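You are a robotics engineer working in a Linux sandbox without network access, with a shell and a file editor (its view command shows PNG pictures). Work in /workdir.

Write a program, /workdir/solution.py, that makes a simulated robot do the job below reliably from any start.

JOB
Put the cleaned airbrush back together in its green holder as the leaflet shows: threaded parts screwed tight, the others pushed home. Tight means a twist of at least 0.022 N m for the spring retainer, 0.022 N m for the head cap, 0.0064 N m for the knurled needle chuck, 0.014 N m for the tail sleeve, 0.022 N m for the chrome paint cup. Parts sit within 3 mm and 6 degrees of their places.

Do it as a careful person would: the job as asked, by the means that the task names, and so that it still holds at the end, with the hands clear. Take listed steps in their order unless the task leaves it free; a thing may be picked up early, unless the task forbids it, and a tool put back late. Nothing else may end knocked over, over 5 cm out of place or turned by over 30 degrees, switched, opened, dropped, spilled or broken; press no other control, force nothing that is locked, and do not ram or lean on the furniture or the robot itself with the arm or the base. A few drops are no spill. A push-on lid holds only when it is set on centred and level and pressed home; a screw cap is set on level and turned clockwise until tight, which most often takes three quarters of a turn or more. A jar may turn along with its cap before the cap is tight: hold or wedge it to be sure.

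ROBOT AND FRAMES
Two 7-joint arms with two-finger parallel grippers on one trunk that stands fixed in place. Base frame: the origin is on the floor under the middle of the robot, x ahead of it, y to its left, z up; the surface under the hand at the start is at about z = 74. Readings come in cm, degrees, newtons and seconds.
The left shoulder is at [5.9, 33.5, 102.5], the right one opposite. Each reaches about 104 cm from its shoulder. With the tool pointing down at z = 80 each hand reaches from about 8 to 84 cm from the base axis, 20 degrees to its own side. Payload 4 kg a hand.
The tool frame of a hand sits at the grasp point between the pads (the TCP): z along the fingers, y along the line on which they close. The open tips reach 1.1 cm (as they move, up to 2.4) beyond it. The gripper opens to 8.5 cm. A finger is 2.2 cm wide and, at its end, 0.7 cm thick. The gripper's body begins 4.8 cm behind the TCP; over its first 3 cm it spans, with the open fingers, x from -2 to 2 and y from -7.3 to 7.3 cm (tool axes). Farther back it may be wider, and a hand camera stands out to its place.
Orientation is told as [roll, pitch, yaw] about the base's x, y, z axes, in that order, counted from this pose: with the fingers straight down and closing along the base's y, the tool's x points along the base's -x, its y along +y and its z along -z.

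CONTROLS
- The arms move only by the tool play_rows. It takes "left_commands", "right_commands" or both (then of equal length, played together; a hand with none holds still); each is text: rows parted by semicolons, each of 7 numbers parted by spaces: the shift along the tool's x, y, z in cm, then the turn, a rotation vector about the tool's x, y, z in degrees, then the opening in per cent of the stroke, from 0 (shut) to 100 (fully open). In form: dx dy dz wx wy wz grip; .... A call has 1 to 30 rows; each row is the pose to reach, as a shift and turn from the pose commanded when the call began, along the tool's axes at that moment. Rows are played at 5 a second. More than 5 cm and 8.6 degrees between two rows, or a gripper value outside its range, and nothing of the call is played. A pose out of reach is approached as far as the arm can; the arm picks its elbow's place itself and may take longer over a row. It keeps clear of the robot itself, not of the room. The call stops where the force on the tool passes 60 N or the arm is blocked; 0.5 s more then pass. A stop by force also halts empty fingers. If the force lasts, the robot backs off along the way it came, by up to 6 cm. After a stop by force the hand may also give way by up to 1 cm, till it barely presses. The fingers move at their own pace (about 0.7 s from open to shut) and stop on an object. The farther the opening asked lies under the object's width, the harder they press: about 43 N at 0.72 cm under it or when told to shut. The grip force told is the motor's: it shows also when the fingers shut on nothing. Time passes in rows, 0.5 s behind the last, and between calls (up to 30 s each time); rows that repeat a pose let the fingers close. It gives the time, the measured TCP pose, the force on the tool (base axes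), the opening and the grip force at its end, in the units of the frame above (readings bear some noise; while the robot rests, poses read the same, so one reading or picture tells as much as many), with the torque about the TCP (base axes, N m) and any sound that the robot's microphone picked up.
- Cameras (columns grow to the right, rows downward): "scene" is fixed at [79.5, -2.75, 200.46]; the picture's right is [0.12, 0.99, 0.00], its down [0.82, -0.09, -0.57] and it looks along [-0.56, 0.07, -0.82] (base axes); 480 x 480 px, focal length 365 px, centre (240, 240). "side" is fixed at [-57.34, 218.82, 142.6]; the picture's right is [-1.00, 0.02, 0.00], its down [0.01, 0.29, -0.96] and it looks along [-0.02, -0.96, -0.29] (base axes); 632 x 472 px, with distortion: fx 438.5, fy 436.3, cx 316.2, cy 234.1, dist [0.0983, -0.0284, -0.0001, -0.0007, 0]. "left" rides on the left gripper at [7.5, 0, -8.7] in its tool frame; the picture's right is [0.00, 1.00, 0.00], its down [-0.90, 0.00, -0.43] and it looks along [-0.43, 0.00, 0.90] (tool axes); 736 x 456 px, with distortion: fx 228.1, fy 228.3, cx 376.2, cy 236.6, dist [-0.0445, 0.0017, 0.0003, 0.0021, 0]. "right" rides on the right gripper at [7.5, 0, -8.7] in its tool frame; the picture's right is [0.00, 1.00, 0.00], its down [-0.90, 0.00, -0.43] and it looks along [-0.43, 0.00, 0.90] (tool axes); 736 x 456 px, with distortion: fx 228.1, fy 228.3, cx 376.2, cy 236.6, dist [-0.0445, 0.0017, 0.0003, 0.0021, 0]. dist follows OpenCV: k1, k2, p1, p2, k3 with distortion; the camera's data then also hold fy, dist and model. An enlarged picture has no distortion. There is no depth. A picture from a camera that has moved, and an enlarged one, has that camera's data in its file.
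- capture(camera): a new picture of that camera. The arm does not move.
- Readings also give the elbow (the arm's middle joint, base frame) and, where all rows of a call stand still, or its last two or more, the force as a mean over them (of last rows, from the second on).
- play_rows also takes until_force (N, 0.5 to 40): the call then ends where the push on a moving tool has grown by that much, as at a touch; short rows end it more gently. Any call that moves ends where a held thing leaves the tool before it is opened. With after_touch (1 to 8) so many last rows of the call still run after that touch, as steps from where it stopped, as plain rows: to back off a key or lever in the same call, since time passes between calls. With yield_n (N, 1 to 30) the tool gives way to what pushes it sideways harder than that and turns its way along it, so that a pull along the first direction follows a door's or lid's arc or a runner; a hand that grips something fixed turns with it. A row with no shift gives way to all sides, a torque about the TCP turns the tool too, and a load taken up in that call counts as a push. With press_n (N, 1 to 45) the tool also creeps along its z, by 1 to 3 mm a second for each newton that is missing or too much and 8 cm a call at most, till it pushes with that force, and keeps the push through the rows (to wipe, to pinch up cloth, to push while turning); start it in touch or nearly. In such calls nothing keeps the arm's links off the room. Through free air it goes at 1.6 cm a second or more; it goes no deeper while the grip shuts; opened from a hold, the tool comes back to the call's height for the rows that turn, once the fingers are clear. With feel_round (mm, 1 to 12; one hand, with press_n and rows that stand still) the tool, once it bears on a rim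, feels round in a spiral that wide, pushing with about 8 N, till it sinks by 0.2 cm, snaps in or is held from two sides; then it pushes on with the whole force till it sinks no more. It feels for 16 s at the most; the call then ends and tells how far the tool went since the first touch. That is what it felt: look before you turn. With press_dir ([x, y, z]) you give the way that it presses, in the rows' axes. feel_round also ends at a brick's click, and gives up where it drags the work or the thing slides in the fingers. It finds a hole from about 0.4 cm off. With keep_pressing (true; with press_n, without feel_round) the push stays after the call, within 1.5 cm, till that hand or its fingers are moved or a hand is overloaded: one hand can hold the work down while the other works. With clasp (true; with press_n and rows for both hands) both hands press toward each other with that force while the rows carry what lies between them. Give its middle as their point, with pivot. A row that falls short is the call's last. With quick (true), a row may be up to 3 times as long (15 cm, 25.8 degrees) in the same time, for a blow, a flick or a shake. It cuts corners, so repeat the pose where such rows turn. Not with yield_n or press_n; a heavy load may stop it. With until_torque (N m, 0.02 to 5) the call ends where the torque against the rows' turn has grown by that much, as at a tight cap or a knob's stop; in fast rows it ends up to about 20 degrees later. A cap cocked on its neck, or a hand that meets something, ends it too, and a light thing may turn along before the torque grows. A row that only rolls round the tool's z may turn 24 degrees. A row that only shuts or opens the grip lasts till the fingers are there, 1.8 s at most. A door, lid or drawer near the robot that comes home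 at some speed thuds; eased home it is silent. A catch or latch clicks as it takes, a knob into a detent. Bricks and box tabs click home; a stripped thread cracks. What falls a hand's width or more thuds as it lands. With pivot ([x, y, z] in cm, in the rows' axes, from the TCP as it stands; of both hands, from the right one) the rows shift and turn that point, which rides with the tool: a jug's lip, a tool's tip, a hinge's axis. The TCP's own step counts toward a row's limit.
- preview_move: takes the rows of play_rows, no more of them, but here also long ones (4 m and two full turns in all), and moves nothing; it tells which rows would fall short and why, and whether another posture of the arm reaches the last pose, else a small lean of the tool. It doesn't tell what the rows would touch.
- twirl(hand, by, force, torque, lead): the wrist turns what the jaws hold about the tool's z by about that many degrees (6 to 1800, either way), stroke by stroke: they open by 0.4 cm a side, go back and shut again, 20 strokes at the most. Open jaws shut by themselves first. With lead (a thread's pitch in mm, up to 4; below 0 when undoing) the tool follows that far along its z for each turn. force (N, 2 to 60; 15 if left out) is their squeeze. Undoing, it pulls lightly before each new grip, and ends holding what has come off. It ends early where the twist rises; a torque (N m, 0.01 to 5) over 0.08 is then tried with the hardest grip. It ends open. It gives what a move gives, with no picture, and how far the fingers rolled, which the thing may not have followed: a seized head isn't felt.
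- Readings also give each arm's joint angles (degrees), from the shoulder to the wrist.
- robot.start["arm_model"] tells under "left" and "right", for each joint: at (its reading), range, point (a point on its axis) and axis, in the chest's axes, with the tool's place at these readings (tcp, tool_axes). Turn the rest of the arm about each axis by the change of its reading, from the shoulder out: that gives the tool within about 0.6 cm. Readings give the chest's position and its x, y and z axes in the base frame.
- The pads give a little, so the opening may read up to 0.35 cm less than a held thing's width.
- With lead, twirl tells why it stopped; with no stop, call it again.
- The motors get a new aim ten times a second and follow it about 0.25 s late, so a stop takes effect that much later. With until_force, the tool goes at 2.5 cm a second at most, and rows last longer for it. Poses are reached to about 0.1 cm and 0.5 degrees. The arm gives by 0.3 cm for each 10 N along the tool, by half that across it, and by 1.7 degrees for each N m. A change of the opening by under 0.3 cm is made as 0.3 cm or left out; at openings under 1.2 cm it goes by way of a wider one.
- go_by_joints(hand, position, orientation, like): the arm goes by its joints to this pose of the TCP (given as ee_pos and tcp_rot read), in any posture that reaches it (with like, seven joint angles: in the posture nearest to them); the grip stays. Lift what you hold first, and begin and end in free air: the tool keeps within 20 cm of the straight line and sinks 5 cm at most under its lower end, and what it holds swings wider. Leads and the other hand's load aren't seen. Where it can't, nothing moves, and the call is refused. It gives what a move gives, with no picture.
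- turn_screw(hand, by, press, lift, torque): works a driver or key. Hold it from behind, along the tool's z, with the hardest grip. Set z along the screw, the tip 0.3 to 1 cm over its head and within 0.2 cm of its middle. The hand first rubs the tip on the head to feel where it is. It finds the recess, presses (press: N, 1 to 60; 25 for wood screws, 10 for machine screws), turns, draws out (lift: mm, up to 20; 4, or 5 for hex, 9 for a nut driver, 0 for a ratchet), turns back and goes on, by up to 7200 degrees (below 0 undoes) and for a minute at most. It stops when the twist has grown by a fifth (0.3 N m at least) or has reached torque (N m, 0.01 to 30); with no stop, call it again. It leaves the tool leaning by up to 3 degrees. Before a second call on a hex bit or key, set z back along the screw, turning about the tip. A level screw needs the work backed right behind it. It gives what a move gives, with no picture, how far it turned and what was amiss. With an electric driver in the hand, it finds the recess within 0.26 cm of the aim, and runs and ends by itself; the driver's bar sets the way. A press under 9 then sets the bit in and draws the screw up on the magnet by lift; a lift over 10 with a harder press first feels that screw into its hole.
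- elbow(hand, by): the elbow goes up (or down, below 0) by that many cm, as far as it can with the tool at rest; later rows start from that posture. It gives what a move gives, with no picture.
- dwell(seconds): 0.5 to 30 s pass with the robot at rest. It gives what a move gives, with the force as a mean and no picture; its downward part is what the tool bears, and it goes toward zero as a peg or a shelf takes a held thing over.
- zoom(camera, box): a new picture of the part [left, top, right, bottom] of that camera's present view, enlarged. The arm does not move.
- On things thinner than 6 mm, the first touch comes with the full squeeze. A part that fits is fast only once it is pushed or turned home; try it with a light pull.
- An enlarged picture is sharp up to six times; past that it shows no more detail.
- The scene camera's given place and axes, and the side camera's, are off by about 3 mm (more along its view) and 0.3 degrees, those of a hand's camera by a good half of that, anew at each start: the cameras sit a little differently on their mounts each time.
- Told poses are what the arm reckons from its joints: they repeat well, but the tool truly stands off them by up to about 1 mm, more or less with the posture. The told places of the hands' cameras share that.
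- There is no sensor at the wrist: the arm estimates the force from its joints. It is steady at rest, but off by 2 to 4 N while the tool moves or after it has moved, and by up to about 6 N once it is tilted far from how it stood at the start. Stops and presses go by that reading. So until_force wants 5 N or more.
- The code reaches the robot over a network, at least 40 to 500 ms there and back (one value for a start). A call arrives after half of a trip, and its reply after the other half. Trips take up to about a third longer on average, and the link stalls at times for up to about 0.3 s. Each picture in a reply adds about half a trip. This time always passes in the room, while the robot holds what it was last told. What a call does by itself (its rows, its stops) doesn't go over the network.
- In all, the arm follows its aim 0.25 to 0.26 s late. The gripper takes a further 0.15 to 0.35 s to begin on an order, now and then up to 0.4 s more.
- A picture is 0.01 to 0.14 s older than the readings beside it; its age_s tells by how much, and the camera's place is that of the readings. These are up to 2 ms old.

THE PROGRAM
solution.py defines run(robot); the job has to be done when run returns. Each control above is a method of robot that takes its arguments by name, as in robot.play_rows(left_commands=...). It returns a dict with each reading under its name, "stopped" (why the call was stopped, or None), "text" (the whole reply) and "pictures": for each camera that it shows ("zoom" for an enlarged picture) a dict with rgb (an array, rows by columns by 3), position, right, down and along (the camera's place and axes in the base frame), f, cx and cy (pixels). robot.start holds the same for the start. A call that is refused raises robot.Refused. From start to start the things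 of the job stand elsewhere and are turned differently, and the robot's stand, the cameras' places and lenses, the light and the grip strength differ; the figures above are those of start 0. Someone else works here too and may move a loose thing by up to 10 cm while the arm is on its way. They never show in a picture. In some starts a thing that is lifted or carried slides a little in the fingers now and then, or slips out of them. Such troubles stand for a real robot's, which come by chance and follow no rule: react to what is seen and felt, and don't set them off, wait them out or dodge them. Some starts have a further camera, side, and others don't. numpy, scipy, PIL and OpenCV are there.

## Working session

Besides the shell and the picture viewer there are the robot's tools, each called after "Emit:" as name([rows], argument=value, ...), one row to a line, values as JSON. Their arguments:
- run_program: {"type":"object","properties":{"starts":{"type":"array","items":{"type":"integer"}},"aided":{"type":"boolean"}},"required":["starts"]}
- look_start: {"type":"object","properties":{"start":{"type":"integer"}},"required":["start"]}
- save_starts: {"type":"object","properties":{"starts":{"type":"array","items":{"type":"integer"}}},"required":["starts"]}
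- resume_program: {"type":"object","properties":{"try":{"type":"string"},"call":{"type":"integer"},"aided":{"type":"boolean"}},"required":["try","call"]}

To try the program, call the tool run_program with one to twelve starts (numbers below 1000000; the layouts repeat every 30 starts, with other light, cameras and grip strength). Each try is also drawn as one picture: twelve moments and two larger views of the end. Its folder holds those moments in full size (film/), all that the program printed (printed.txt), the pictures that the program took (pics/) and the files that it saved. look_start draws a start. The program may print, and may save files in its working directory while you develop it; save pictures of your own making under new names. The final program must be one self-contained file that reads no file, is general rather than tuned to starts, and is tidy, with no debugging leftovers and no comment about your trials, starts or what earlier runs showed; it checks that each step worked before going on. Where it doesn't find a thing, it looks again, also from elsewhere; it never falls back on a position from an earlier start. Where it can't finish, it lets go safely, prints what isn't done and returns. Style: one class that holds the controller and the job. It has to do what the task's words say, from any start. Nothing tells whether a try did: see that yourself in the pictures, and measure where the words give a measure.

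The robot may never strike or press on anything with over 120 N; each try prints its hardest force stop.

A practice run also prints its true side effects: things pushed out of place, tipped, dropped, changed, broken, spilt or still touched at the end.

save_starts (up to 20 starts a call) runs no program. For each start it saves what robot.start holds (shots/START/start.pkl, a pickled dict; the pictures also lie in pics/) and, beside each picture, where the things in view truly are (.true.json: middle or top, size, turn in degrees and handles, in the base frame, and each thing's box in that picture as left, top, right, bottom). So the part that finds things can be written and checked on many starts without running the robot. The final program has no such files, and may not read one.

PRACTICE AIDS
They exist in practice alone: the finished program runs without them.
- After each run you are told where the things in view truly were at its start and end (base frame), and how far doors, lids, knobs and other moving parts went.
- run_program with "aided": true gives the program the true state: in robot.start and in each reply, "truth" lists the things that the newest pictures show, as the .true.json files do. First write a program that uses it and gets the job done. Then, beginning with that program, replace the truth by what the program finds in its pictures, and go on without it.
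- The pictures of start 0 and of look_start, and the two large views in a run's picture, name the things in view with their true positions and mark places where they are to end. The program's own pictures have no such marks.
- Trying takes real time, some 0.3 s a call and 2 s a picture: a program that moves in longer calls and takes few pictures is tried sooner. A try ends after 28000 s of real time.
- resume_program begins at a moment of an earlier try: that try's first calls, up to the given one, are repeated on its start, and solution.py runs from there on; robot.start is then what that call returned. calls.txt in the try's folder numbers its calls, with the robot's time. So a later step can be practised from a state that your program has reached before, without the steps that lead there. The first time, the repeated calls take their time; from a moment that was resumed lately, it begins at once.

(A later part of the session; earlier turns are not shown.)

```bash
cd /workdir && cat src/40_handling.py
```

```text
    # ------------------------------------------------------------------ handling
    # A grip is a pose of the tool together with the width that the fingers meet there.

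    def obstacles(self, hand, without):
        other = OTHER[hand]
        near = self.steadying == other or self.held(other) == without
        hand_there = placed(fingers(self.width(other)) + HAND_BODY, *self.pose(other)) if near else []
        return skin(self.scenery(without) + hand_there, 0.4)

    def room(self, obstacles, place, axes, opening):
        """How far a hand at this pose stays from things, from what they stand on and from the leaflet."""
        local = (obstacles - place) @ axes
        gaps = [np.linalg.norm(np.maximum(np.abs(local - piece["at"]) - piece["half"], 0), axis=1).min()
                for piece in fingers(opening) + HAND_BODY]
        corners = place + BODY_CORNERS @ axes.T
        u, _, height = self.board_place(corners).T
        return min(*gaps, (corners[:, 2] - self.ground(corners)).min(), (LEAFLET_FOOT + LEAFLET_LEAN * height - u).min())

    @staticmethod
    def opening_for(width):
        return min(STROKE, max(1.5, width + 1.1))

    def best_grip(self, hands, name, grips, then=lambda hand, place, axes: 0):
        """The hand and the grip with the most room and the easiest postures; then gives the cost of what follows."""
        options = []
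        for hand in hands:
            obstacles = self.obstacles(hand, name)
            for grip in grips:
                place, axes, width = grip
                room = min(self.room(obstacles, place - axes[:, 2] * back, axes, self.opening_for(width)) for back in (0, 2, 4))
                if room > 0.15:
                    cost = self.best_posture(hand, place, axes)[0] + self.best_posture(hand, self.over(hand, place, axes), axes)[0]
                    cost += 6 * max(0, 1.2 - room) + (1 + axes[2, 2]) * 10
                    if cost < np.inf:
                        options.append((cost + then(hand, place, axes), hand, grip))
        cost, hand, grip = min(options, key=lambda option: option[0], default=(np.inf, None, None))
        return (hand, grip) if cost < np.inf else (None, None)

    def stands_up(self, name):
        return angle_between(self.loose[name][1][:, 2], Z) < 45

    def grips_from_behind(self, name, height):
        at, axes = self.loose[name]
        back, width = axes[:, 2], girth(name, height + 0.15, height + 5)
        spins = range(0, 360, 90 if name == "nozzle" and self.on_stand(name) else 15)
        return [(at + back * (height + tip_reach(width)), turn(back, spin) @ frame(-back, -self.board[1][:, 0]), width) for spin in spins]

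    def grips_across(self, name, reach):
        """Grips from above on a part that lies, with the pads reaching that far from its leading end."""
        at, axes = self.loose[name]
        back, width = axes[:, 2], girth(name, reach - 2.2, reach)
        end = at + back * reach
        if back[2] < -0.85:
            return [(end - back * tip_reach(width), turn(back, spin) @ frame(back, -X), width) for spin in range(0, 360, 15)]
        side = unit(np.cross(Z, back))
        grips = [(end - back * tip_reach(width), frame(back, sign * Z), width) for sign in (1, -1) if back[2] < -0.5]
        for lean in (0, -15, 15, -30, 30):
            z = turn(side, lean) @ -Z
            x = frame(z, back)[:, 0]
            tip = end - 1.1 * x + 0.9 * z
            corners = tip + lattice(np.array([1.1 * x, (self.opening_for(width) / 2 + 0.7) * side]), (1, 1))
            tip += z * max(0, (self.ground(corners) - 0.15 + min(0.2, width / 5) - corners[:, 2]).max()) / z[2]
            if abs(z @ back) < 0.65 and (tip - end + 0.3 * back) @ z > min(0.35, 0.45 * width):
                grips += [(tip - z * tip_reach(width), frame(z, sign * x), width) for sign in (1, -1)]
        return grips

    def grips_on_middle(self, name):
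        """Grips that will do for moving a part: across it or end to end, leaning far enough to reach under things."""
        at, axes = self.loose[name]
        points, grips = at + skin(MODELS[name], 0.1) @ axes.T, []
        middle = (points.min(axis=0) + points.max(axis=0)) / 2
        if abs(axes[2, 2]) > 0.95:
            ways = [turn(Z, spin) @ X for spin in range(0, 180, 15)]
        else:
            ways = frame(Z, axes[:, 2]).T[int(length_of(name) > 3):2]
        for way in ways:
            for lean in (0, -25, 25, -45, 45, -55, 55):
                z, width = turn(way, lean) @ -Z, np.ptp(points @ way)
                x = np.cross(way, z)
                tip = np.r_[middle[:2], self.ground(middle) + 0.05] + 1.1 * x * np.sign(np.round(x[2], 3))
                grips += [(tip - z * tip_reach(width), frame(z, sign * x), width) for sign in (1, -1)]
        return grips

    def look_round(self, hand, point, swing=38, times=6):
        """Two pictures of a point, with the hand rolled to either side."""
        axes, views = self.aim[hand][1], []
        rolled = SIDE[hand] * self.joints(hand)[6]
        middle = np.clip(rolled, swing - 160, 160 - swing) - rolled
        for roll in (middle - swing, middle + swing):
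            self.move(hand, axes=axes @ turn(Z, roll), rest=2)
            views.append(self.look(hand, point, times))
        self.move(hand, axes=axes)
        return views

    def locate(self, name, views, near=None, closely=False):
        """Renews a thing's pose from close views (the needle's near a point). It counts as lost if they don't show it.

        A last look, from so closely that other things may hide it, only trims the pose.
        """
        at, axes = self.loose[name]
        views = self.among(views, at, self.scenery(name))
        if name in ("holder", "barrel"):
            shifts, turns = [X, Y, 0.35 * Z], [4 * Z]
        elif self.on_stand(name):
            shifts, turns = [0.8 * X, 0.8 * Y, 0.35 * Z], []
        else:
            shifts, turns = [0.8 * X, 0.8 * Y, 0.6 * Z], across(axes[:, 2], 14)
            views = self.without_borders(views)
        tool = views[0]["tools"][views[0]["hand"]][1]
        if closely:
            shifts, turns = 0.3 * tool.T[:2], []
        if name == "needle":
            views = [dict(view, near=(near, 3.0)) for view in views]
            shifts, turns = (shifts[1:] if closely else across(axes[:, 2], 0.8)), np.array(turns) / 5
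        at, axes, score = self.fit(views, self.model(name), at, axes, shifts, turns)
        if score < CLEAR[name] * (0.7 if closely else 1):
            if closely:
                return
            self.give_up_place(name, f"the {name} is not where it was")
        if name in PARTS and angle_between(axes[:, 2], Z) < 5:
            at, axes = at + (axes[:, 2] - Z) * length_of(name) / 2, UPRIGHT
        self.loose[name] = at, axes

    def close_in(self, hand, name, grip, grips):
        """Looks at a thing from two sides, puts the open fingers round it and looks again. Gives the grip's width."""
        place, axes, width = grip
        tips = place + axes[:, 2] * tip_reach(width)
        outside = skin(placed(self.model(name), *self.loose[name]))
        obstacles, above = self.obstacles(hand, name), ((tips - outside) @ axes[:, 2]).max() + 2.0
        for more in range(6):
            hover = place - axes[:, 2] * (above + more)
            if min(self.room(obstacles, hover, axes @ turn(Z, roll), self.opening_for(width)) for roll in (-38, 38)) > 0.2:
                break
        self.reach(hand, hover - axes[:, 2] * 5 * (axes[2, 2] > -0.5), axes)
        self.move(hand, hover, opening=self.opening_for(width), step=1.5)
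        middle = tips if name == "needle" else (outside.min(axis=0) + outside.max(axis=0)) / 2
        times = 6 if name in PARTS else 3
        self.locate(name, self.look_round(hand, middle, times=times), tips)

        def renewed():
            return min(grips(), key=lambda option: np.linalg.norm(option[1] - axes), default=grip)

        place, axes, width = renewed()
        self.move(hand, place + axes[:, 2] * ((hover - place) @ axes[:, 2]), axes, rest=1)
        if self.move(hand, place, step=0.5, until_force=12):
            del self.loose[name]
            raise Trouble(f"the fingers meet something at the {name}")
        self.settle(hand, place, within=0.1)
        self.locate(name, [self.look(hand, middle, times)], tips, closely=True)
        place, axes, width = renewed()
        self.settle(hand, place, axes)
        if width < 0.5 and axes[2, 2] < -0.8 and not self.stands_up(name) and not self.hand_with(name):
            self.shift(hand, -0.5 * Z, step=0.04, until_force=5)
            self.shift(hand, 0.05 * Z, rest=1)
        return width

    def squeeze(self, hand, name, width):
        self.move(hand, opening=0, rest=2)
        found = self.width(hand)
        if not 0.8 * width - 0.03 < found < width + 0.15:
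            self.set_opening(hand, self.opening_for(width))
            raise (Trouble if found > 0.05 else Missed)(f"the fingers meet {found:.2f} cm on the {name}, not {width:.2f}")

    def grasp(self, hand, name, grip, grips):
        self.release_barrel(hand)
        try:
            self.squeeze(hand, name, self.close_in(hand, name, grip, grips))
        except Missed as missed:
            self.give_up_place(name, str(missed))
        at, axes = within(self.pose(hand), self.loose.pop(name))
        self.holding[hand] = name, (at * [1, name == "barrel", 1], axes), self.width(hand)

    def lift(self, hand, height, step=0.3):
        self.shift(hand, height * Z, step=step, rest=1)

    def let_go(self, hand, back):
        """Opens the fingers and draws the hand back along itself."""
        self.set_opening(hand, self.opening_for(self.width(hand)))
        self.holding[hand] = None
        self.shift(hand, -back * self.aim[hand][1][:, 2], step=0.8)

    def swing_to(self, hand, place, degrees=0.0):
        """Carries a thing level to a place, turning it about the upright by that much."""
        start, axes = self.aim[hand]
        count = int(max(np.linalg.norm(place - start) / 1.2, abs(degrees) / 6)) + 1
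        shares = np.arange(1, count + 1) / count
        self.play(hand, [(start + (place - start) * share, turn(Z, degrees * share) @ axes) for share in shares])

    def moved_to(self, name, pose, spot, degrees=0.0):
        """A thing's pose once it is turned that far about the upright and rests with its middle at a spot of the board."""
        axes = turn(Z, degrees) @ pose[1]
        points = skin(MODELS[name]) @ axes.T
        middle = (points.min(axis=0) + points.max(axis=0)) / 2
        return self.on_board(*spot) - [*middle[:2], points[:, 2].min()], axes

    def free_spots(self, name, spots):
        others = self.board_place(skin(self.scenery(name)))[:, :2]
        return [spot for spot in spots if np.linalg.norm(others - spot, axis=1).min() > 4.5]

    def carry(self, name, grips, spots, degrees=lambda axes: 0.0):
        """Moves a thing to the first of these spots that one hand reaches; degrees gives its turn from its axes."""
        for spot in spots:
            def then(hand, place, axes):
                pose = self.loose[name]
                end = joined(self.moved_to(name, pose, spot, degrees(pose[1])), within(pose, (place, axes)))
                return self.best_posture(hand, *end)[0] + abs(heading(end[1][:, 0]) - heading(axes[:, 0])) / 60

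            hand, grip = self.best_grip([hand for hand in HANDS if not self.held(hand)], name, grips(), then)
            if hand:
                break
        else:
            self.give_up_place(name, f"no hand can move the {name}")
        self.step_aside(OTHER[hand])
        self.grasp(hand, name, grip, grips)
        if grip[1][2, 2] > -0.95:
            self.shift(hand, -6 * grip[1][:, 2], step=0.4)
        self.put_down(hand, spot, degrees(self.held_pose(hand)[1]))

    def put_down(self, hand, spot, degrees=0.0):
        """Takes what a hand holds across the board and then along it, just clear of things, and sets it down."""
        name, start = self.held(hand), self.aim[hand][0]
        goal = self.moved_to(name, self.held_pose(hand), spot, degrees)
        end = joined(goal, undone(self.holding[hand][1]))[0]
        turning = min(degrees + np.array([-360, 0, 360]), key=lambda by: abs(SIDE[hand] * self.joints(hand)[6] - by))
        corner = self.on_board(self.board_place(end)[0], self.board_place(start)[1])[:2]
        path = np.r_[np.linspace(start[:2], corner, 20), np.linspace(corner, end[:2], 20)]
        others = skin(self.scenery(name))
        near = spatial.distance.cdist(others[:, :2], path).min(axis=1) < np.where(name == "holder", 4.3, 5.5)
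        near |= np.linalg.norm(others[:, :2] - corner, axis=1) < 7.2
        height = max(start[2], end[2] + others[near, 2].max(initial=BOARD_TOP) - BOARD_TOP + 1.0)
        self.lift(hand, height - start[2])
        self.swing_to(hand, np.r_[corner, height])
        self.swing_to(hand, np.r_[corner, height], turning)
        self.swing_to(hand, np.r_[end[:2], height])
        self.move(hand, end + 0.6 * Z, step=0.6, rest=1)
        self.move(hand, end - 0.3 * Z, step=0.1, until_force=7)
        self.loose[name] = np.r_[self.held_pose(hand)[0][:2], goal[0][2]], goal[1]
        self.let_go(hand, 7 if name == "holder" else 4)

    def put_elsewhere(self, name, spots):
        def grips():
            if self.stands_up(name):
                return self.grips_from_behind(name, GRIPS[name][0])
            return self.grips_across(name, 3.6 if name == "cup" else GRIPS[name][1])

        def any_grips():
            return self.grips_on_middle(name)

        def usable():
            return next((kind for kind in (grips, any_grips) if self.best_grip(HANDS, name, kind())[0]), None)

        at, (holder, axes) = self.loose[name][0], self.loose["holder"]
        if not usable() and 0 < np.max(np.abs((at - holder) @ axes)[:2] - FOOT_SIZE[:2] / 2) < 5 and "cup" not in self.short:
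            self.move_holder(self.loading_place(holder), axes[:, 1])
        self.carry(name, usable() or grips, self.free_spots(name, spots))

    @staticmethod
    def passing_height(name, held, width):
        """How near to a part's leading end other fingers come while these hold it by its front."""
        pad = lattice(np.array([1.1 * X, 2 * Z]), (11, 20)) + (tip_reach(width) - 2) * Z
        local = (pad - held[0]) @ held[1]
        covered = local[np.hypot(local[:, 0], local[:, 1]) < 1.15, 2].max()
        return max(FIRST_NEEDLE_GRIP if name == "needle" else GRIPS[name][0], covered + 0.1)

    def passing(self, giver, name, held, width):
        """The best way to hold a part out for the other hand: its cost and the giver's pose."""
        taker, options = OTHER[giver], []
        back, height = SIDE[taker] * Y, self.passing_height(name, held, width)
        if height > length_of(name) - 0.45:
            return np.inf, None
        obstacles, level = skin(self.scenery(name), 0.4), frame(-back, Z)
        for u, above in ((-2, 15), (5, 15), (-2, 20)):
            at = self.on_board(u, 0, above)
            take = at + back * (height + 2.4)
            if min(self.room(obstacles, take + back * step, level, 3) for step in (0, 8)) < 2.2:
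                continue
            for roll in range(0, 360, 30):
                give = joined((at, turn(back, roll) @ frame(back, Z)), undone(held))
                if give[1][2, 2] > 0.1 or (cost := self.best_posture(giver, *give)[0]) == np.inf:
                    continue
                body = skin(placed(HAND_BODY, *give), 0.4)
                rooms = [self.room(body, take + back * step, level @ turn(Z, swing), 3) for step, swing in ((0, 0), (2.5, -40), (2.5, 40))]
                if min(*rooms, self.room(obstacles, *give, 3)) > 1.0:
                    options.append((cost + self.best_posture(taker, take, level, 40)[0] + above / 4 + 10 * height, give))
        return min(options, key=lambda option: option[0], default=(np.inf, None))

    def hand_over(self, giver):
        """Holds a part out by its front, and the other hand takes it from behind."""
        taker, name = OTHER[giver], self.held(giver)
        cost, give = self.passing(giver, *self.holding[giver])
        if cost == np.inf:
            raise Trouble(f"the hands can't pass the {name}")
        self.step_aside(taker)
        self.reach(giver, *give)
        self.loose[name] = self.held_pose(giver)
        height = self.passing_height(*self.holding[giver])

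        def grips():
            place, axes, width = self.grips_from_behind(name, height)[0]
            return [(place, frame(axes[:, 2], Z), width)]

        self.grasp(taker, name, grips()[0], grips)
        self.let_go(giver, 4)
        self.shift(taker, 4 * SIDE[taker] * Y, step=1.0)
        self.step_aside(giver)

    def pick_up(self, name, hands):
        """Lifts a part: from behind with one of these hands if it stands, else by its front with the other one."""
        if self.stands_up(name):
            pickers = hands

            def grips():
                return self.grips_from_behind(name, FIRST_NEEDLE_GRIP if name == "needle" else GRIPS[name][0])
        else:
            pickers = [OTHER[hand] for hand in hands]

            def grips():
                return self.grips_across(name, GRIPS[name][1])

        def then(hand, place, axes):
            held = within((place, axes), self.loose[name])
            return 0 if held[1][2, 2] < -0.9 else self.passing(hand, name, held, grips()[0][2])[0]

        hand, grip = self.best_grip(pickers, name, grips(), then)
        if not hand:
            self.put_elsewhere(name, SPARE_PLACES)
            raise Trouble(f"the {name} had to be moved first")
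        other = OTHER[hand]
        if self.steadying != other or not self.on_stand(name) or np.linalg.norm((self.aim[other][0] - grip[0])[:2]) < 22:
            self.step_aside(other)
        self.grasp(hand, name, grip, grips)
        self.lift(hand, 5.5 if name == "needle" else 2.0, 0.25)
        return hand

    def take(self, name, hands):
        """Gets a part into one of these hands, held from behind. Gives that hand."""
        hand = self.hand_with(name) or self.pick_up(name, hands)
        if self.holding[hand][1][1][2, 2] < -0.8:
            return hand
        self.hand_over(hand)
        return OTHER[hand]
```

```bash
cd /workdir && cat src/60_parts.py
```

```text
    # ------------------------------------------------------------ fitting a part

    def agreeing(self, view, model, hiding=()):
        """The view, shifted so that it shows a model just where that is taken to be."""
        middle = view["near"][0] if "near" in view else np.mean([piece["at"] for piece in model], axis=0)
        seen = dict(view, hiding=view["hiding"] + list(hiding))
        at, _, score = self.fit([seen], placed(model, -middle), middle, UPRIGHT, across(middle - view["place"], 0.55))
        if score < 0.25:
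            raise Trouble("a camera doesn't show the airbrush clearly")
        return dict(view, place=view["place"] + middle - at)

    def measure_held(self, hand, views, shifts, turns):
        """Renews how a thing sits in the fingers."""
        name, pose, width = self.holding[hand]
        local = []
        for view in views:
            back = undone(view["tools"][hand])
            place, axes = joined(back, (view["place"], view["axes"]))
            local.append({key: value for key, value in view.items() if key != "near"}
                         | dict(place=place, axes=axes, hiding=placed(view["hiding"], *back)))
        fits = []
        for share in (0.25, 1, 2.5):
            if share <= 1 or score < CLEAR[name] + 0.1:
                fits.append(self.fit(local, MODELS[name], *pose, min(share, 1.4) * np.array(shifts), share * np.array(turns)))
            at, axes, score = max(fits, key=lambda found: found[2] - 0.12 * np.linalg.norm(found[0] - pose[0]))
        if name in PARTS and np.radians(angle_between(axes[:, 2], -Z)) * length_of(name) < 0.08:
            at, axes, _ = self.fit(local, MODELS[name], at, frame(-Z, X), np.eye(3) * 0.15)
        if score < 0.7 * CLEAR[name]:
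            raise Trouble(f"the {name} doesn't show in the fingers")
        self.holding[hand] = name, (at, axes), width

    def seat_pose(self, name, short=0.0):
        return joined(self.barrel, self.seat(name, short))

    def working_axes(self, hand, name):
        out = self.seat_pose(name)[1][:, 2]
        return frame(-out, Z if out[2] < 0.5 else turn(Z, 15 * SIDE[hand]) @ self.barrel[1][:, 1] * SIDE[hand])

    def tool_for(self, hand, name, short, roll=0.0):
        """The pose of the tool that holds a part in line with its seat, that far short of it, and the wrist off the table."""
        at, axes = self.holding[hand][1]
        lead = np.maximum(-axes[:, 2], [-0.05 if SEATS[name][1][1] else -1, -1, -1])
        tool = self.working_axes(hand, name) @ turn(Z, roll) @ frame(lead, X).T
        return self.seat_pose(name, short)[0] - tool @ at, tool

    def held_short(self, hand, name):
        at, axes = self.seat_pose(name)
        return (self.held_pose(hand)[0] - at) @ axes[:, 2]

    def approach_seat(self, hand, place, axes):
        level = axes[2, 2] > -0.5
        self.reach(hand, self.drawn_back(hand, place + (2 * Z - 2 * axes[:, 2]) * level, axes), axes, 45)
        self.move(hand, place, step=1.2)

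    def view_of_seat(self, hand, point):
        """An enlarged picture of a point on the airbrush, which the holder may hide in part."""
        picture = self.look(hand, point, 4.5 if hand == self.steadying else 6)
        return self.among([picture], point, placed(HOLDER, *self.loose["holder"]))[0]

    def sight(self, hand, name, poses, point):
        """Looks at a part at a point by its seat, from these poses of its hand and with the other hand's camera.

        The first camera renews the barrel's place, and the other one is brought to agree. Gives the views of both.
        """
        other, own, watched, parts = OTHER[hand], [], [], []
        mouth = self.seat(name, SEATS[name][2])[0]
        mark = self.barrel[0] + self.barrel[1] @ np.maximum(mouth, TUBE_END)
        for pose in poses:
            self.move(hand, *pose, rest=2)
            parts.append(placed(PARTS[name], *self.held_pose(hand), False) if self.held(hand) else [])
            own.append(self.view_of_seat(hand, (point + mark) / 2))
            watched.append(self.view_of_seat(other, point))
        at, axes, score = self.fit([dict(seen, near=(mark, 3.6), hiding=seen["hiding"] + part) for seen, part in zip(own, parts)],
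                                   self.airbrush(), *self.barrel, np.eye(3) * 0.5)
        if score < 0.25:
            raise Trouble(f"the seat of the {name} doesn't show")
        self.barrel, rest = (at, axes), placed(self.airbrush(without=name), at, axes)
        part = parts[-1] or placed(PARTS[name], *self.seat_pose(name, self.short[name]), False)
        seen = dict(self.view_of_seat(other, mark - 0.8 * self.seat_pose(name)[1][:, 2]), near=(mark, 3.6))
        self.watch_error = self.agreeing(seen, rest, part)["place"] - seen["place"]
        return self.among(own, mark, rest), self.among([dict(seen, place=seen["place"] + self.watch_error) for seen in watched], mark, rest)

    @staticmethod
    def sight_rolls(hand, name):
        """How a hand rolls to see a seat from two sides; a level one keeps its knuckles off the stands."""
        return (-38, 38) if SEATS[name][1][2] else (45 * SIDE[hand], -25 * SIDE[hand])

    def line_up(self, hand, name):
        """Holds a part before its seat and measures both. A part that hangs too far askew is laid down."""
        short = SEATS[name][2] + (1.3 if name == "needle" else 2.0)
        self.approach_seat(hand, *self.tool_for(hand, name, short))
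        poses = [self.tool_for(hand, name, short, roll) for roll in self.sight_rolls(hand, name)]
        own, watched = self.sight(hand, name, poses, self.seat_pose(name, short + (2.0 if name == "needle" else -0.3))[0])
        self.measure_held(hand, own[:1] + watched, [0.7 * X, 0.15 * Y, 0.8 * Z], [min(14, 60 / length_of(name)) * Y])
        lined = joined(self.tool_for(hand, name, short), self.holding[hand][1])
        if angle_between(lined[1][:, 2], self.seat_pose(name)[1][:, 2]) > 7:
            self.back_off(hand, keep=False)
            raise Trouble(f"the {name} hung askew in the fingers")

    def creep(self, hand, name, goal, limit, free):
        """Moves a part in, step by step, till it is only that short or pushes that hard. Gives its push."""
        out = self.seat_pose(name)[1][:, 2]
        push = (self.force(hand) - free) @ out
        sliding = True
        while push < limit and (ahead := self.held_short(hand, name) - goal) > 0.04:
            if sliding and push < 2 and 0.5 < ahead < SEATS[name][2] - goal - 0.3:
                sliding = not self.shift(hand, -out * (ahead - 0.15), step=0.08, until_force=5)
            self.shift(hand, -out * min(0.25 if sliding else 0.15, ahead + 0.03, 0.06 + (limit - push) * 0.035), step=0.1, rest=2)
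            push = (self.force(hand) - free) @ out
            if "leant on" in self.now["text"]:
                raise Trouble(f"the {hand} arm touches something")
        return push

    def nearest_in_this_grip(self, hand, name):
        """How short of its seat a part stands when the finger tips reach the barrel."""
        return GRIPS[name][0] - 0.12 - (self.holding[hand][1][0][2] - tip_reach(self.width(hand)))

    def wring(self, hand):
        place, axes = self.aim[hand]
        self.play(hand, [(place, axes @ turn(Z, roll)) for roll in (8, 8, 0, -8, -8, 0) * 3 + (0, 0)])

    def slide_in(self, hand, name, goal, free, feel):
        """Moves a part in with a light push. Tells whether it gets as far as the goal.

        Where the part drags, it is wrung; where it bears on the rim, it may feel round once for the hole.
        """
        shorts = []
        while self.creep(hand, name, goal, 7.5 if shorts else 5, free) >= 5 and self.held_short(hand, name) > goal + 0.15:
            shorts.append(self.held_short(hand, name))
            if shorts[-1] > SEATS[name][2] - 0.25:
                if len(shorts) > 1 or not feel:
                    return False
                self.move(hand, rest=3, press_n=8, feel_round=2)
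                if self.held_short(hand, name) < min(shorts[-1] - 0.2, goal + 0.3):
                    break
            elif len(shorts) > 3 and shorts[-3] - shorts[-1] < 0.06:
                return False
            else:
                self.wring(hand)
        return True

    def come_near(self, hand, name, gap, roll=0.0):
        """Brings a part to that gap before the mouth of its seat. Gives the force that the hand reads there, in free air."""
        self.settle(hand, *self.tool_for(hand, name, SEATS[name][2] + gap + 0.25, roll), within=0.035, step=0.5)
        self.shift(hand, -0.25 * self.seat_pose(name)[1][:, 2], step=0.1, rest=3)
        return self.force(hand)

    def enter(self, hand, name):
        """Brings a part into its seat. Gives the force read in free air."""
        if name == "nozzle":
            return self.turn_in(hand, name)
        free = self.come_near(hand, name, 0.3)
        self.work_in(hand, name, free)
        return free

    def turn_in(self, hand, name):
        """Offers a part that fits its bore only at some turns at one roll after another, and looks whether it is in."""
        for feel in (False, True):
            for roll in (0, 22, -22, 45):
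                free = self.come_near(hand, name, 0.45, roll * SIDE[hand])
                self.creep(hand, name, 0.3, 5, free)
                if feel and self.held_short(hand, name) > SEATS[name][2]:
                    self.move(hand, rest=3, press_n=8, feel_round=2)
                self.short[name] = self.held_short(hand, name)
                self.measure_short(hand, name)
                if self.short[name] < SEATS[name][2] + 0.05:
                    return free
                del self.short[name]
                self.shift(hand, 0.6 * self.seat_pose(name)[1][:, 2], step=0.2)
        raise Trouble(f"the {name} doesn't go in")

    def work_in(self, hand, name, free):
        """Slides a part in most of the way; where it catches on a rim, tries a little to each side."""
        goal = max(0.3, self.nearest_in_this_grip(hand, name) + 0.2)
        out, line = self.seat_pose(name)[1][:, 2], self.aim[hand][0]
        sides = across(out)
        tries = [(radius * np.array([np.cos(t), np.sin(t)])) @ sides for radius, count in ((0.09, 6), (0.18, 10))
                 for t in np.arange(count) * 2 * np.pi / count]
        for count, offset in enumerate(tries):
            if self.slide_in(hand, name, goal, free, feel=name != "needle" and count % 7 == 0):
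                self.short[name] = self.held_short(hand, name)
                return
            inside_by = SEATS[name][2] - self.held_short(hand, name)
            place = self.aim[hand][0] + (0.65 + inside_by * (0 < inside_by < 1)) * out
            self.move(hand, place, step=0.2)
            self.move(hand, line + out * ((place - line) @ out) + offset, rest=2)
        self.move(hand, *self.tool_for(hand, name, SEATS[name][2] + 1.5), step=0.3)
        self.short.pop(name, None)
        raise Trouble(f"the {name} doesn't go in")

    def push_home(self, hand, name, free, hardest):
        """Pushes a part till it snaps in, wringing it a little as the push grows. The barrel yields to the push."""
        nearest = self.nearest_in_this_grip(hand, name)
        if nearest > 0.25:
            self.creep(hand, name, nearest + 0.2, 12, free)
        elif name == "spring":
            self.creep(hand, name, 0.0, 4, free)
        else:
            for limit in range(9, hardest + 1, 3):
                push = self.creep(hand, name, -0.1 - 0.02 * limit, limit, free)
                if not self.snapped:
                    self.wring(hand)
                if self.snapped:
                    break
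            self.shift(hand, -self.aim[hand][1][:, 2] * 0.03 * push, rest=1)

    def screw_tight(self, hand, name, free):
        """Turns a part in strokes of the fingers till its twist has twice risen to what it needs."""
        self.creep(hand, name, 0.0, 4, free)
        axes, stops = self.working_axes(hand, name), 0
        self.holding[hand] = None
        self.move(hand, self.pose(hand)[0], opening=self.width(hand) + 0.8)
        for _ in range(28):
            self.move(hand, axes=axes @ turn(Z, -40))
            text = self.call("twirl", hand=hand, by=80, force=12, torque=TWISTS[name], lead=0.7)["text"]
            self.aim[hand], self.opening[hand] = self.pose(hand), self.width(hand)
            stops = stops + 1 if "twist at the wrist rose" in text else 0
            if stops == 2 or "hold nothing" in text:
                break
        self.move(hand, axes=axes)
        return stops == 2

    def behind(self, hand, name, roll=0.0):
        """The pose of the tool with its tips a little behind a part that is on the barrel."""
        return self.seat_pose(name, self.short[name] + length_of(name) + 3.6)[0], self.working_axes(hand, name) @ turn(Z, roll)

    def plainest_point(self, name):
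        """The point of a part on the barrel that is best looked at."""
        return self.seat_pose(name, self.short[name] + max(length_of(name) - 1.5, min(length_of(name), 1.0)))[0]

    def measure_short(self, hand, name):
        """Measures in the other hand's camera how far a part stands short of its seat; it counts as lost if it isn't there."""
        self.short[name] = max(self.short[name], 0.2)
        point, (at, axes) = self.plainest_point(name), self.seat_pose(name, self.short[name] + 0.2)
        view = self.view_of_seat(OTHER[hand], point)
        views = self.among([dict(view, place=view["place"] + self.watch_error, near=(point, 3.0))], at,
                           placed(self.airbrush(without=name), *self.barrel))
        aside = unit(np.cross(axes[:, 2], point - view["place"])) * (0.2 if self.steadying else 0.5)
        skew = unit(point - view["place"]) * min(6, 12 / length_of(name))
        found, _, score = self.fit(views, PARTS[name], at, axes, [0.55 * axes[:, 2], aside], [skew])
        if score < 0.27:
            del self.short[name]
            raise Trouble(f"the {name} isn't on the barrel")
        self.short[name] = max(-0.1, (found - self.seat_pose(name)[0]) @ axes[:, 2])

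    def grip_again(self, hand, name):
        """Takes a part that is on the barrel by the grip in which it goes all the way home."""
        at, axes = self.seat_pose(name, self.short[name])
        height = LAST_NOZZLE_GRIP if name == "nozzle" else GRIPS[name][0]
        width = girth(name, height + 0.15, 20)
        place, tool = at + axes[:, 2] * (height + tip_reach(width)), self.working_axes(hand, name)
        self.set_opening(hand, self.opening_for(width))
        self.settle(hand, place, tool, step=0.5)
        free = self.force(hand)
        try:
            self.squeeze(hand, name, width)
        except Missed:
            del self.short[name]
            raise
        self.holding[hand] = name, within(self.pose(hand), (at, axes)), self.width(hand)
        return free

    def fit_part(self, name):
        out = SEATS[name][1]
        hands = HANDS if out[2] else ["left" if out[1] > 0 else "right"]
        hand = hands[-1] if name in self.short else self.take(name, hands)
        self.rise(hand)
        if np.linalg.norm((self.aim[hand][0] - self.barrel_seat()[0])[:2]) < 22 and self.steadying != OTHER[hand]:
            self.step_aside(hand, 34 if hand == "left" else 10)
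        if out[2]:
            self.watch(OTHER[hand], name)
        else:
            self.steady_barrel(OTHER[hand])
        if name in self.short:
            self.approach_seat(hand, *self.behind(hand, name))
            self.sight(hand, name, [self.behind(hand, name, roll) for roll in self.sight_rolls(hand, name)], self.plainest_point(name))
            if self.short[name] < 1.5:
                self.measure_short(hand, name)
        else:
            self.line_up(hand, name)
            self.snapped = False
            free = self.enter(hand, name)
        for hardest in (18, 24, 30, 36, 45):
            if not self.held(hand):
                free = self.grip_again(hand, name)
                if self.short[name] > 1.0:
                    self.work_in(hand, name, free)
            if name in TWISTS:
                tight = self.screw_tight(hand, name, free)
            else:
                self.push_home(hand, name, free, hardest)
            self.short[name] = max(0.0, self.held_short(hand, name)) if self.held(hand) else 0.0
            self.let_go(hand, (self.aim[hand][0] - self.behind(hand, name)[0]) @ self.aim[hand][1][:, 2])
            if self.short[name] < 1.5:
                self.measure_short(hand, name)
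            fast = tight if name in TWISTS else self.snapped or name == "spring" or (hardest >= 30 and self.short[name] < 0.15)
            if fast and self.short[name] < (0.75 if name == "spring" else 0.45):
                self.short[name] = 0.0
                self.move(hand, self.aim[hand][0] - 3 * self.aim[hand][1][:, 2], self.working_axes(hand, name), step=1.5)
                return
        raise Trouble(f"the {name} doesn't go home")
```

```bash
cd /workdir && cat src/50_holder.py src/70_job.py; cat dev/dbg.py dev/e4.py dev/e5.py dev/mk.sh
```

```text
    # ------------------------------------------------------ the holder and barrel

    def clear_the_way(self):
        """Sets the cup and its lid aside if they lie where the holder or the hands have to go."""
        for name in ("cup", "lid"):
            if name not in self.loose:
                continue
            at, axes = self.loose[name]
            u, v, _ = self.board_place(at + axes[:, 2] * length_of(name) / 2)
            to_stands = min(np.hypot(u - place[0], v - place[1]) for place, *_ in STANDS.values())
            if u < -3.0 or abs(v) < 10 or to_stands < 4.5:
                self.put_elsewhere(name, PARKING)

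    def move_holder(self, spot, front):
        """Carries the holder by its socket to a spot of the board, till it stands there with its front that way."""
        def degrees(axes):
            return (heading(front) - heading(axes[:, 1]) + 180) % 360 - 180

        def grips():
            at, axes = self.loose["holder"]
            return [(at + axes @ [0, 0.3, 6.2], frame(-Z, sign * axes[:, 1]), 2.0) for sign in (1, -1)]

        at, axes = self.loose["holder"]
        if np.linalg.norm(at - self.on_board(*spot)) > 1.8 or abs(degrees(axes)) > 3:
            self.carry("holder", grips, [spot], degrees)

    def grips_on_barrel(self, leans):
        """Grips on the ends of the lying barrel, with the hand leaning over its top."""
        at, axes = self.loose["barrel"]
        grips = []
        for lean in np.radians(leans):
            z = -np.cos(lean) * Z - np.sin(lean) * axes[:, 2]
            x = frame(z, -axes[:, 2])[:, 0]
            tip = at + 0.8 * axes[:, 1] + 0.4 * z + x * 1.2 * np.sin(lean)
            grips += [(tip - z * tip_reach(7.6), frame(z, sign * x), 7.6) for sign in (1, -1)]
        return grips

    def loading_place(self, away_from):
        return max(LOADING_PLACES, key=lambda spot: np.linalg.norm(self.on_board(*spot) - away_from))

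    def turn_barrel(self):
        """Lays the barrel along the board, away from the holder."""
        def grips():
            at, axes = self.loose["barrel"]
            rear = at - 1.8 * axes[:, 1] + (tip_reach(1.3) - 0.55) * Z
            return [(rear, frame(-Z, sign * axes[:, 1]), 1.3) for sign in (1, -1)] + self.grips_on_barrel([0])

        self.carry("barrel", grips, [self.loading_place(self.loose["holder"][0])], lambda axes: -heading(axes[:, 2]))

    def barrel_seat(self, above=0.0):
        return joined(self.loose["holder"], ((BARREL_HEIGHT + above) * Z, UPRIGHT))

    def take_barrel(self):
        """Turns the holder to suit the nearer hand, which then takes the lying barrel by its ends."""
        at, axes = self.loose["barrel"]
        hand = "left" if at[1] > 0 else "right"
        loading = LOADING_PLACES[int(np.linalg.norm(at - self.on_board(*LOADING_PLACES[0])) < 9.5)]
        self.move_holder(loading, -X * SIDE[hand] * np.sign(axes[2, 0]))

        def grips():
            return self.grips_on_barrel([40, 35, 30, 25])

        def then(hand, place, axes):
            end = joined(self.barrel_seat(), within(self.loose["barrel"], (place, axes)))
            room = self.room(self.obstacles(hand, "barrel"), *end, 7.6)
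            return self.best_posture(hand, *end)[0] + 20 * (1 + end[1][2, 2]) + (np.inf if room < 0.2 else 0)

        grip = self.best_grip([hand], "barrel", grips(), then)[1]
        if not grip:
            self.turn_barrel()
            raise Trouble("the barrel had to be turned first")
        self.step_aside(OTHER[hand], 24)
        self.grasp(hand, "barrel", grip, grips)
        self.lift(hand, 2.0)
        return hand

    def seat_barrel(self):
        """Turns the barrel's stem down and lowers it into the holder's socket."""
        hand = self.hand_with("barrel") or self.take_barrel()

        def tool(above):
            return joined(self.barrel_seat(above), undone(self.holding[hand][1]))

        def views():
            at = self.barrel_seat()[0]
            return [self.look(hand, at + Z, 2.5), self.look(OTHER[hand], at, 5)]

        self.step_aside(OTHER[hand], 24)
        self.reach(hand, *tool(7))
        self.move(hand, *tool(4), step=0.8, rest=2)
        seen, carried = views(), placed(BARREL, *self.held_pose(hand), False)
        self.locate("holder", self.among(seen, self.barrel_seat()[0], carried))
        holder = placed(HOLDER, *self.loose["holder"])
        seen = [self.agreeing(view, holder, carried) for view in seen]
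        self.measure_held(hand, self.among(seen, self.barrel_seat()[0], holder), [0.9 * X, 0.9 * Z], [20 * Y])
        self.settle(hand, *tool(2.2), step=0.5)
        self.shift(hand, -0.2 * Z, step=0.1, rest=1)
        self.shift(hand, -2.3 * Z, step=0.1, until_force=6)
        if self.held_pose(hand)[0][2] > self.barrel_seat(0.6)[0][2]:
            raise Trouble("the barrel doesn't go into the holder")
        self.let_go(hand, 4)
        at, axes = self.barrel_seat()
        seen = [self.agreeing(view, holder, placed(BARREL, at, axes, False)) for view in views()]
        found, found_axes, score = self.fit(self.among(seen, at, holder), BARREL, at, axes, 0.5 * axes.T, 6 * axes.T[:2])
        if score < 0.7 * CLEAR["barrel"] or found[2] > at[2] + 0.35:
            raise Trouble("the barrel doesn't sit in the holder")
        self.barrel = found, found_axes

    def steady_barrel(self, hand):
        """Holds the barrel from above, with the camera looking at the end where the other hand works."""
        if self.steadying == hand:
            return

        def grips():
            at, axes = self.loose["holder"]
            return [(at + axes @ [0, 0.5, BARREL_HEIGHT + 1.85], frame(-Z, -SIDE[hand] * axes[:, 1]), 1.3)]

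        self.squeeze(hand, "barrel", self.close_in(hand, "holder", grips()[0], grips))
        self.steadying = hand
        axes = self.pose(hand)[1]
        self.barrel = self.barrel_seat()[0], frame(Z, np.cross(-SIDE[hand] * axes[:, 0], Z))

    def release_barrel(self, hand):
        if self.steadying == hand:
            self.steadying = None
            self.let_go(hand, 5)

    def watch(self, hand, name):
        """Brings a hand's camera to where it sees an upright seat from the side."""
        self.release_barrel(hand)
        at, axes = self.loose["holder"]
        way = SIDE[hand] * axes[:, 1]
        place, tool = at + axes @ SEATS[name][0] * [1, 1, 0] + 10.5 * way + 10.3 * Z, frame(-way, Z)
        self.reach(hand, self.in_reach(hand, place + 4 * way, tool), tool)
        self.locate("holder", [self.look(hand, at + 5 * Z, 4)])
        self.barrel = self.barrel_seat()
        self.move(hand, self.in_reach(hand, place, tool), step=2.0, rest=1)

    # ------------------------------------------------------------------- the job

    def get_ready(self):
        self.bend_wrists_back()
        self.find_board()
        self.calibrate_cameras()

    def set_up(self):
        """Finds what is missing, puts the barrel into the holder and brings that to where the hands work."""
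        missing = [name for name in MODELS if name not in self.loose and name not in self.short and not self.hand_with(name)
                   and not (name == "barrel" and self.barrel)]
        if missing:
            self.find(*missing)
        self.clear_the_way()
        if not self.barrel:
            self.seat_barrel()
        if "tail" not in self.done and "cup" not in self.short:
            self.move_holder(WORK_PLACE, turn(Z, WORK_SKEW) @ self.board[1][:, 1])

    def back_off(self, hand, keep):
        """Draws a hand back from its work. It keeps what it carries if that is asked and it is still there."""
        name = self.held(hand)
        self.loose.pop(name, None)
        if name == "holder":
            self.loose[name] = self.held_pose(hand)
        if name in self.short or name == "holder" or (not name and self.opening[hand] == 0):
            self.let_go(hand, 0)
        place, axes = self.aim[hand]
        if place[2] < self.clear_height(hand, axes) - 1:
            self.shift(hand, 5 * (Z if name == "barrel" else -axes[:, 2]), step=0.5)
        self.rise(hand)
        if self.held(hand) and not keep:
            spots = self.free_spots(name, LOADING_PLACES if name == "barrel" else SPARE_PLACES)
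            self.step_aside(OTHER[hand])
            self.reach(hand, self.on_board(*(spots + SPARE_PLACES)[0], 19), TOOL_DOWN)
            self.put_down(hand, (spots + SPARE_PLACES)[0])
            del self.loose[name]

    def recover(self, keep):
        for hand in sorted(HANDS, key=lambda hand: hand == self.steadying):
            try:
                self.release_barrel(hand)
                self.back_off(hand, keep)
            except Trouble as trouble:
                print(f"While backing off: {trouble}.")

    def attempt(self, *steps):
        """Takes these steps; after a trouble it backs off and begins them again, every third time with empty hands."""
        for count in range(1, ATTEMPTS + 1):
            try:
                for step in steps:
                    step()
                return
            except Trouble as trouble:
                print(f"Trouble: {trouble}.")
                self.recover(keep=count % 3 > 0 and count < ATTEMPTS)
        raise Trouble("no attempts are left")

    def work(self):
        try:
            if not self.board:
                self.attempt(self.get_ready)
            for name in SEATS:
                if name not in self.done:
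                    self.attempt(self.set_up, lambda: self.fit_part(name))
                    self.done.append(name)
            print("The airbrush is together in its holder.")
        except Trouble:
            left = ["barrel"] * (not self.barrel) + [name for name in SEATS if name not in self.done]
            print(f"Not fitted: {', '.join(left)}.")
        self.recover(keep=False)

import pickle, sys, types, time, base64, zlib, traceback, os
np.set_printoptions(precision=2, suppress=True, linewidth=200)
L, R = HANDS; LIMIT = 4700
KEY = dict(holder='airbrush holder', barrel='barrel', cup='chrome', lid='cup lid', trigger='trigger', tube='needle tube', spring='return spring', retainer='retainer', nozzle='nozzle', cap='head cap', needle='long needle', chuck='chuck', tail='tail sleeve')
STATE = ('aim', 'opening', 'mount', 'snapped', 'board', 'table_edge', 'loose', 'refuted', 'last_seen', 'watch_error', 'holding', 'steadying', 'barrel', 'short', 'done')
class Dev(AirbrushJob):
    ncall = 0; nfit = 0; depth = 0; KEEP = True
    def __init__(s, robot):
        if 'arm_model' not in robot.start: robot.start['arm_model'] = ARM_MODEL
        robot.start.setdefault('pictures', {})
        for h in HANDS:
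            if h not in robot.start['pictures']:
                robot.start['pictures'][h] = dict(LENS, rgb=np.zeros((456, 736, 3), np.uint8))
        s.truth = {}; s.t0 = time.time(); s.log = open('log.txt', 'w') if hasattr(robot, 'play_rows') else sys.stdout
        super().__init__(robot)
    def p(s, *a): print('  ' * s.depth + '#%d' % s.ncall, *a, file=s.log, flush=True)
    def call(s, control, **kw):
        if time.time() - s.t0 > LIMIT: raise SystemError('time is up')
        try: r = super().call(control, **kw)
        except s.robot.Refused as e: s.p('REFUSED', control, e, kw if control == 'go_by_joints' else ''); raise
        finally: s.ncall += 1
        for t in r.get('truth', []): s.truth[t['name']] = t
        if control not in ('zoom', 'capture'):
            out = [l for l in r['text'].split('\n') if l and not l.startswith(('t:', 'left_', 'right_', 'chest', 'left joints allow', 'right joints allow', 'stops so far', 'hardest press', 'head pan')) and 'as was asked' not in l and l not in ('fingers rolled: 80.0', 'strokes: 1')]
            if out: s.p('>>', ' | '.join(out)[:300])
        return r
    def say(s, h, tag='', q=False):
        N = s.now; s.p(tag, h[0], N[h + '_ee_pos'], 'F', np.round(s.force(h), 1), 'w', N[h + '_width'], round(N[h + '_finger_force']), *([N[h + '_tcp_rot'], np.round(N[h + '_joint angles'])] if q else []))
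    def shot(s, h, P, times=6, name=None):
        v = s.look(h, P, times)
        if name:
            cv2.imwrite(name + '.png', v['rgb'][:, :, ::-1]); pickle.dump((v, dict(s.truth), {k: s.pose(k) for k in HANDS}), open(name + '.pkl', 'wb'))
        return v
    def true(s, name):
        t = [t for k, t in s.truth.items() if KEY[name] in k]
        return t and 'true %s y%.0f t%.0f' % (t[0]['centre'], t[0]['yaw'], t[0]['tilt']) or ''
    def mid(s, name, pose):
        o = skin(MODELS[name]); a, x = pose
        return '%s t%.1f h%.1f' % (a + x @ (o.min(0) + o.max(0)) / 2, angle_between(x[:, 2], Z), heading(x[:, 2] if name in PARTS else x[:, 1]))
    def fit(s, views, model, at, axes, *a, **k):
        t = time.process_time(); r = super().fit(views, model, at, axes, *a, **k); who = sys._getframe(1).f_code.co_name
        if who not in ('recognise', 'overview', 'reconcile') and s.log is not sys.stdout:
            s.nfit += 1; s.p('fit%d' % s.nfit, who, 's%.2f' % r[2], 'by', r[0] - at, Rotation.from_matrix(r[1] @ axes.T).as_rotvec(degrees=True).round(1), '%.1fs' % (time.process_time() - t))
            if s.KEEP:
                V = [dict(v, edges={}, rgb=cv2.imencode('.jpg', v['rgb'], [1, 97])[1]) for v in views]
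                open(f'fit{s.nfit}.pkz', 'wb').write(zlib.compress(pickle.dumps((V, model, at, axes, a, k, r)), 1))
        return r
    def checkpoint(s, tag):
        pickle.dump({k: getattr(s, k) for k in STATE if hasattr(s, k)} | dict(ncall=s.ncall), open(f'state_{s.ncall}.pkl', 'wb')); s.p('== state', tag, 'real %.0f cpu %.0f sim %.0f' % (time.time() - s.t0, time.process_time(), s.now['t']), s.now['left_elbow'], s.now['right_elbow'])
    def restore(s):
        if 'SAVED' in globals(): s.__dict__.update(pickle.loads(zlib.decompress(base64.b64decode(SAVED))))
        return 'SAVED' in globals()
def traced(name, after=None, point=False):
    def f(s, *a, **k):
        if point: s.checkpoint(name)
        s.p(name, *[x for x in a if isinstance(x, (str, int, float))]); s.depth += 1
        try:
            r = getattr(AirbrushJob, name)(s, *a, **k)
            if after: after(s, r, *a)
            return r
        except Trouble as t:
            if not hasattr(t, 'told'):
                t.told = 1; s.p('TROUBLE', t, [f.name for f in traceback.extract_tb(t.__traceback__) if f.name != 'f'][-4:])
                for h in HANDS: s.say(h, '', 1)
            raise
        finally: s.depth -= 1
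    if hasattr(AirbrushJob, name): setattr(Dev, name, f)
traced('recognise', lambda s, R, *a: [s.p('->', r[0], 's%.2f' % r[2], s.mid(r[0], r[1]), s.true(r[0])) for r in sorted(R, key=lambda r: -r[2])[:1]] or s.p('-> none at', a[1], s.true(a[0][0])))
traced('back_on_stand', lambda s, r, *a: s.p('-> s%.2f' % r[2], s.true(r[0])))
traced('locate', lambda s, r, n, *a: s.p('->', s.mid(n, s.loose[n]), s.true(n)))
traced('squeeze', lambda s, r, h, *a: s.say(h, '->', 1))
traced('measure_held', lambda s, r, h, *a: s.p('-> in hand', s.holding[h][1][0], s.holding[h][1][1][:, 2], s.mid(s.held(h), s.held_pose(h)), s.true(s.held(h))))
traced('creep', lambda s, r, h, n, g, l, f: s.p('-> push %.1f short %.2f' % (r, s.held_short(h, n)), s.pose(h)[0], 'dF', (s.force(h) - f).round(1), 'w', s.width(h)))
traced('measure_short', lambda s, r, h, n: s.p('-> short %.2f' % s.short[n], s.mid(n, s.seat_pose(n, s.short[n])), s.true(n), 'barrel', s.barrel[0], s.true('barrel')))
for n in ('find', 'put_elsewhere', 'move_holder', 'seat_barrel', 'fit_part', 'hand_over', 'line_up', 'enter', 'push_home', 'screw_tight', 'grip_again', 'steady_barrel', 'watch'): traced(n, point=True)
for n in ('take', 'pick_up', 'sight', 'slide_in', 'grasp', 'put_down', 'recover', 'set_up', 'get_ready'): traced(n)
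LIMIT = 8400; ATTEMPTS = 4
def run(robot):
    j = Dev(robot); j.restore()
    try:
        if not j.board: j.attempt(j.get_ready)
        j.attempt(j.set_up)
        for name in SEATS:
            if name in j.done: continue
            try: j.attempt(j.set_up, lambda: j.fit_part(name)); j.done.append(name)
            except Trouble:
                j.p('GAVE UP', name)
                if name not in j.short: j.loose[name] = j.on_board(10, 70), UPRIGHT
        j.recover(False)
    except BaseException as e:
        j.p(repr(e) if isinstance(e, SystemError) else traceback.format_exc()); print(repr(e)[:80])
    print('not done', [n for n in SEATS if n not in j.done]); j.checkpoint('end')
ATTEMPTS = 2; LIMIT = 3300
LONG = ['tube', 'spring', 'retainer', 'nozzle']
PLANS = {46.8: (LONG, ''), 44.1: (['tube', 'nozzle', 'cap'], ''), 44.5: (LONG, ''), 44.6: (['nozzle'], 'map'), 43.33: (['tube', 'nozzle'], 'weak'), 45.37: (['tube', 'nozzle'], 'weak'),
 49.46: (['nozzle', 'cap'], ''), 51.7: (['nozzle', 'cap'], ''), 50.81: (['nozzle'], 'map'), 40.85: (['nozzle'], 'map'), 52.03: (['nozzle'], 'map'), 37.63: (['nozzle'], 'map')}
def off(s, hand, name):
    d = s.held_pose(hand)[0] - s.seat_pose(name)[0]; return d @ s.barrel[1]
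shift0 = Dev.shift
def shift(s, hand, by, **k):
    r = shift0(s, hand, by, **k)
    if hasattr(s, 'trail'): s.trail.append('%+.0f%+.0f@%.0f/%.0f' % (*(off(s, hand, 'nozzle')[[0, 2, 1]] * 100), (s.force(hand) - s.free) @ s.barrel[1][:, 1]))
    return r
Dev.shift = shift
def steer(s, hand, name, offset, free):
    s.trail, s.free = [], free
    try: r = AirbrushJob.steer_in(s, hand, name, offset, free)
    finally: t = s.trail; del s.trail
    s.p('STEER', (offset @ s.barrel[1])[[0, 2]], r, ' '.join(t)); return r
Dev.steer_in = steer
def mouth(s, hand, name):
    b = s.barrel[0]; AirbrushJob.sight_mouth(s, hand, name); s.p('MOUTH by', ((s.barrel[0] - b) @ s.barrel[1]).round(3).tolist(), 'at', off(s, hand, name).round(3).tolist())
Dev.sight_mouth = mouth
enter0 = Dev.enter
def enter(s, hand, name):
    if name == 'nozzle' and MODE == 'map' and not hasattr(s, 'mapped'):
        s.mapped = 1
        for x, z in ((0, 0), (.03, 0), (-.03, 0), (0, .03), (0, -.03), (.05, .0), (-.05, 0), (0, .05), (0, -.05)):
            if time.time() - s.t0 > 2500: break
            free = s.come_near(hand, name, 0.6); s.sight_mouth(hand, name); s.steer_in(hand, name, s.barrel[1] @ [x, 0, z], free)
    return enter0(s, hand, name)
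Dev.enter = enter
push0 = Dev.push_home
def push(s, hand, name, free, hardest):
    push0(s, hand, name, free, 9 if name == 'nozzle' and MODE and hardest == 18 else hardest)
Dev.push_home = push
def run(robot):
    global MODE
    j = Dev(robot); j.restore()
    plan, MODE = PLANS[round(robot.start['left_ee_pos'][0], 2)]
    try:
        j.attempt(j.get_ready); j.attempt(j.set_up)
        for name in plan:
            try: j.attempt(j.set_up, lambda: j.fit_part(name)); j.done.append(name)
            except Trouble: j.p('GAVE UP', name); break
    except BaseException as e:
        j.p(repr(e) if isinstance(e, SystemError) else traceback.format_exc()); print(repr(e)[:80])
    print('done', j.done); j.checkpoint('end')
#!/bin/bash
# usage: mk.sh main.py [state.pkl]
cd /workdir; cat src/[0-8]*.py dev/consts.py dev/dbg.py "$1" > solution.py
if [ -n "$2" ]; then python3 -c "
import zlib,base64,sys;print('SAVED = %r' % base64.b64encode(zlib.compress(open('$2','rb').read())).decode())" >> solution.py; fi
python3 -m py_compile solution.py; python3 -m pyflakes solution.py 2>/dev/null | head
```

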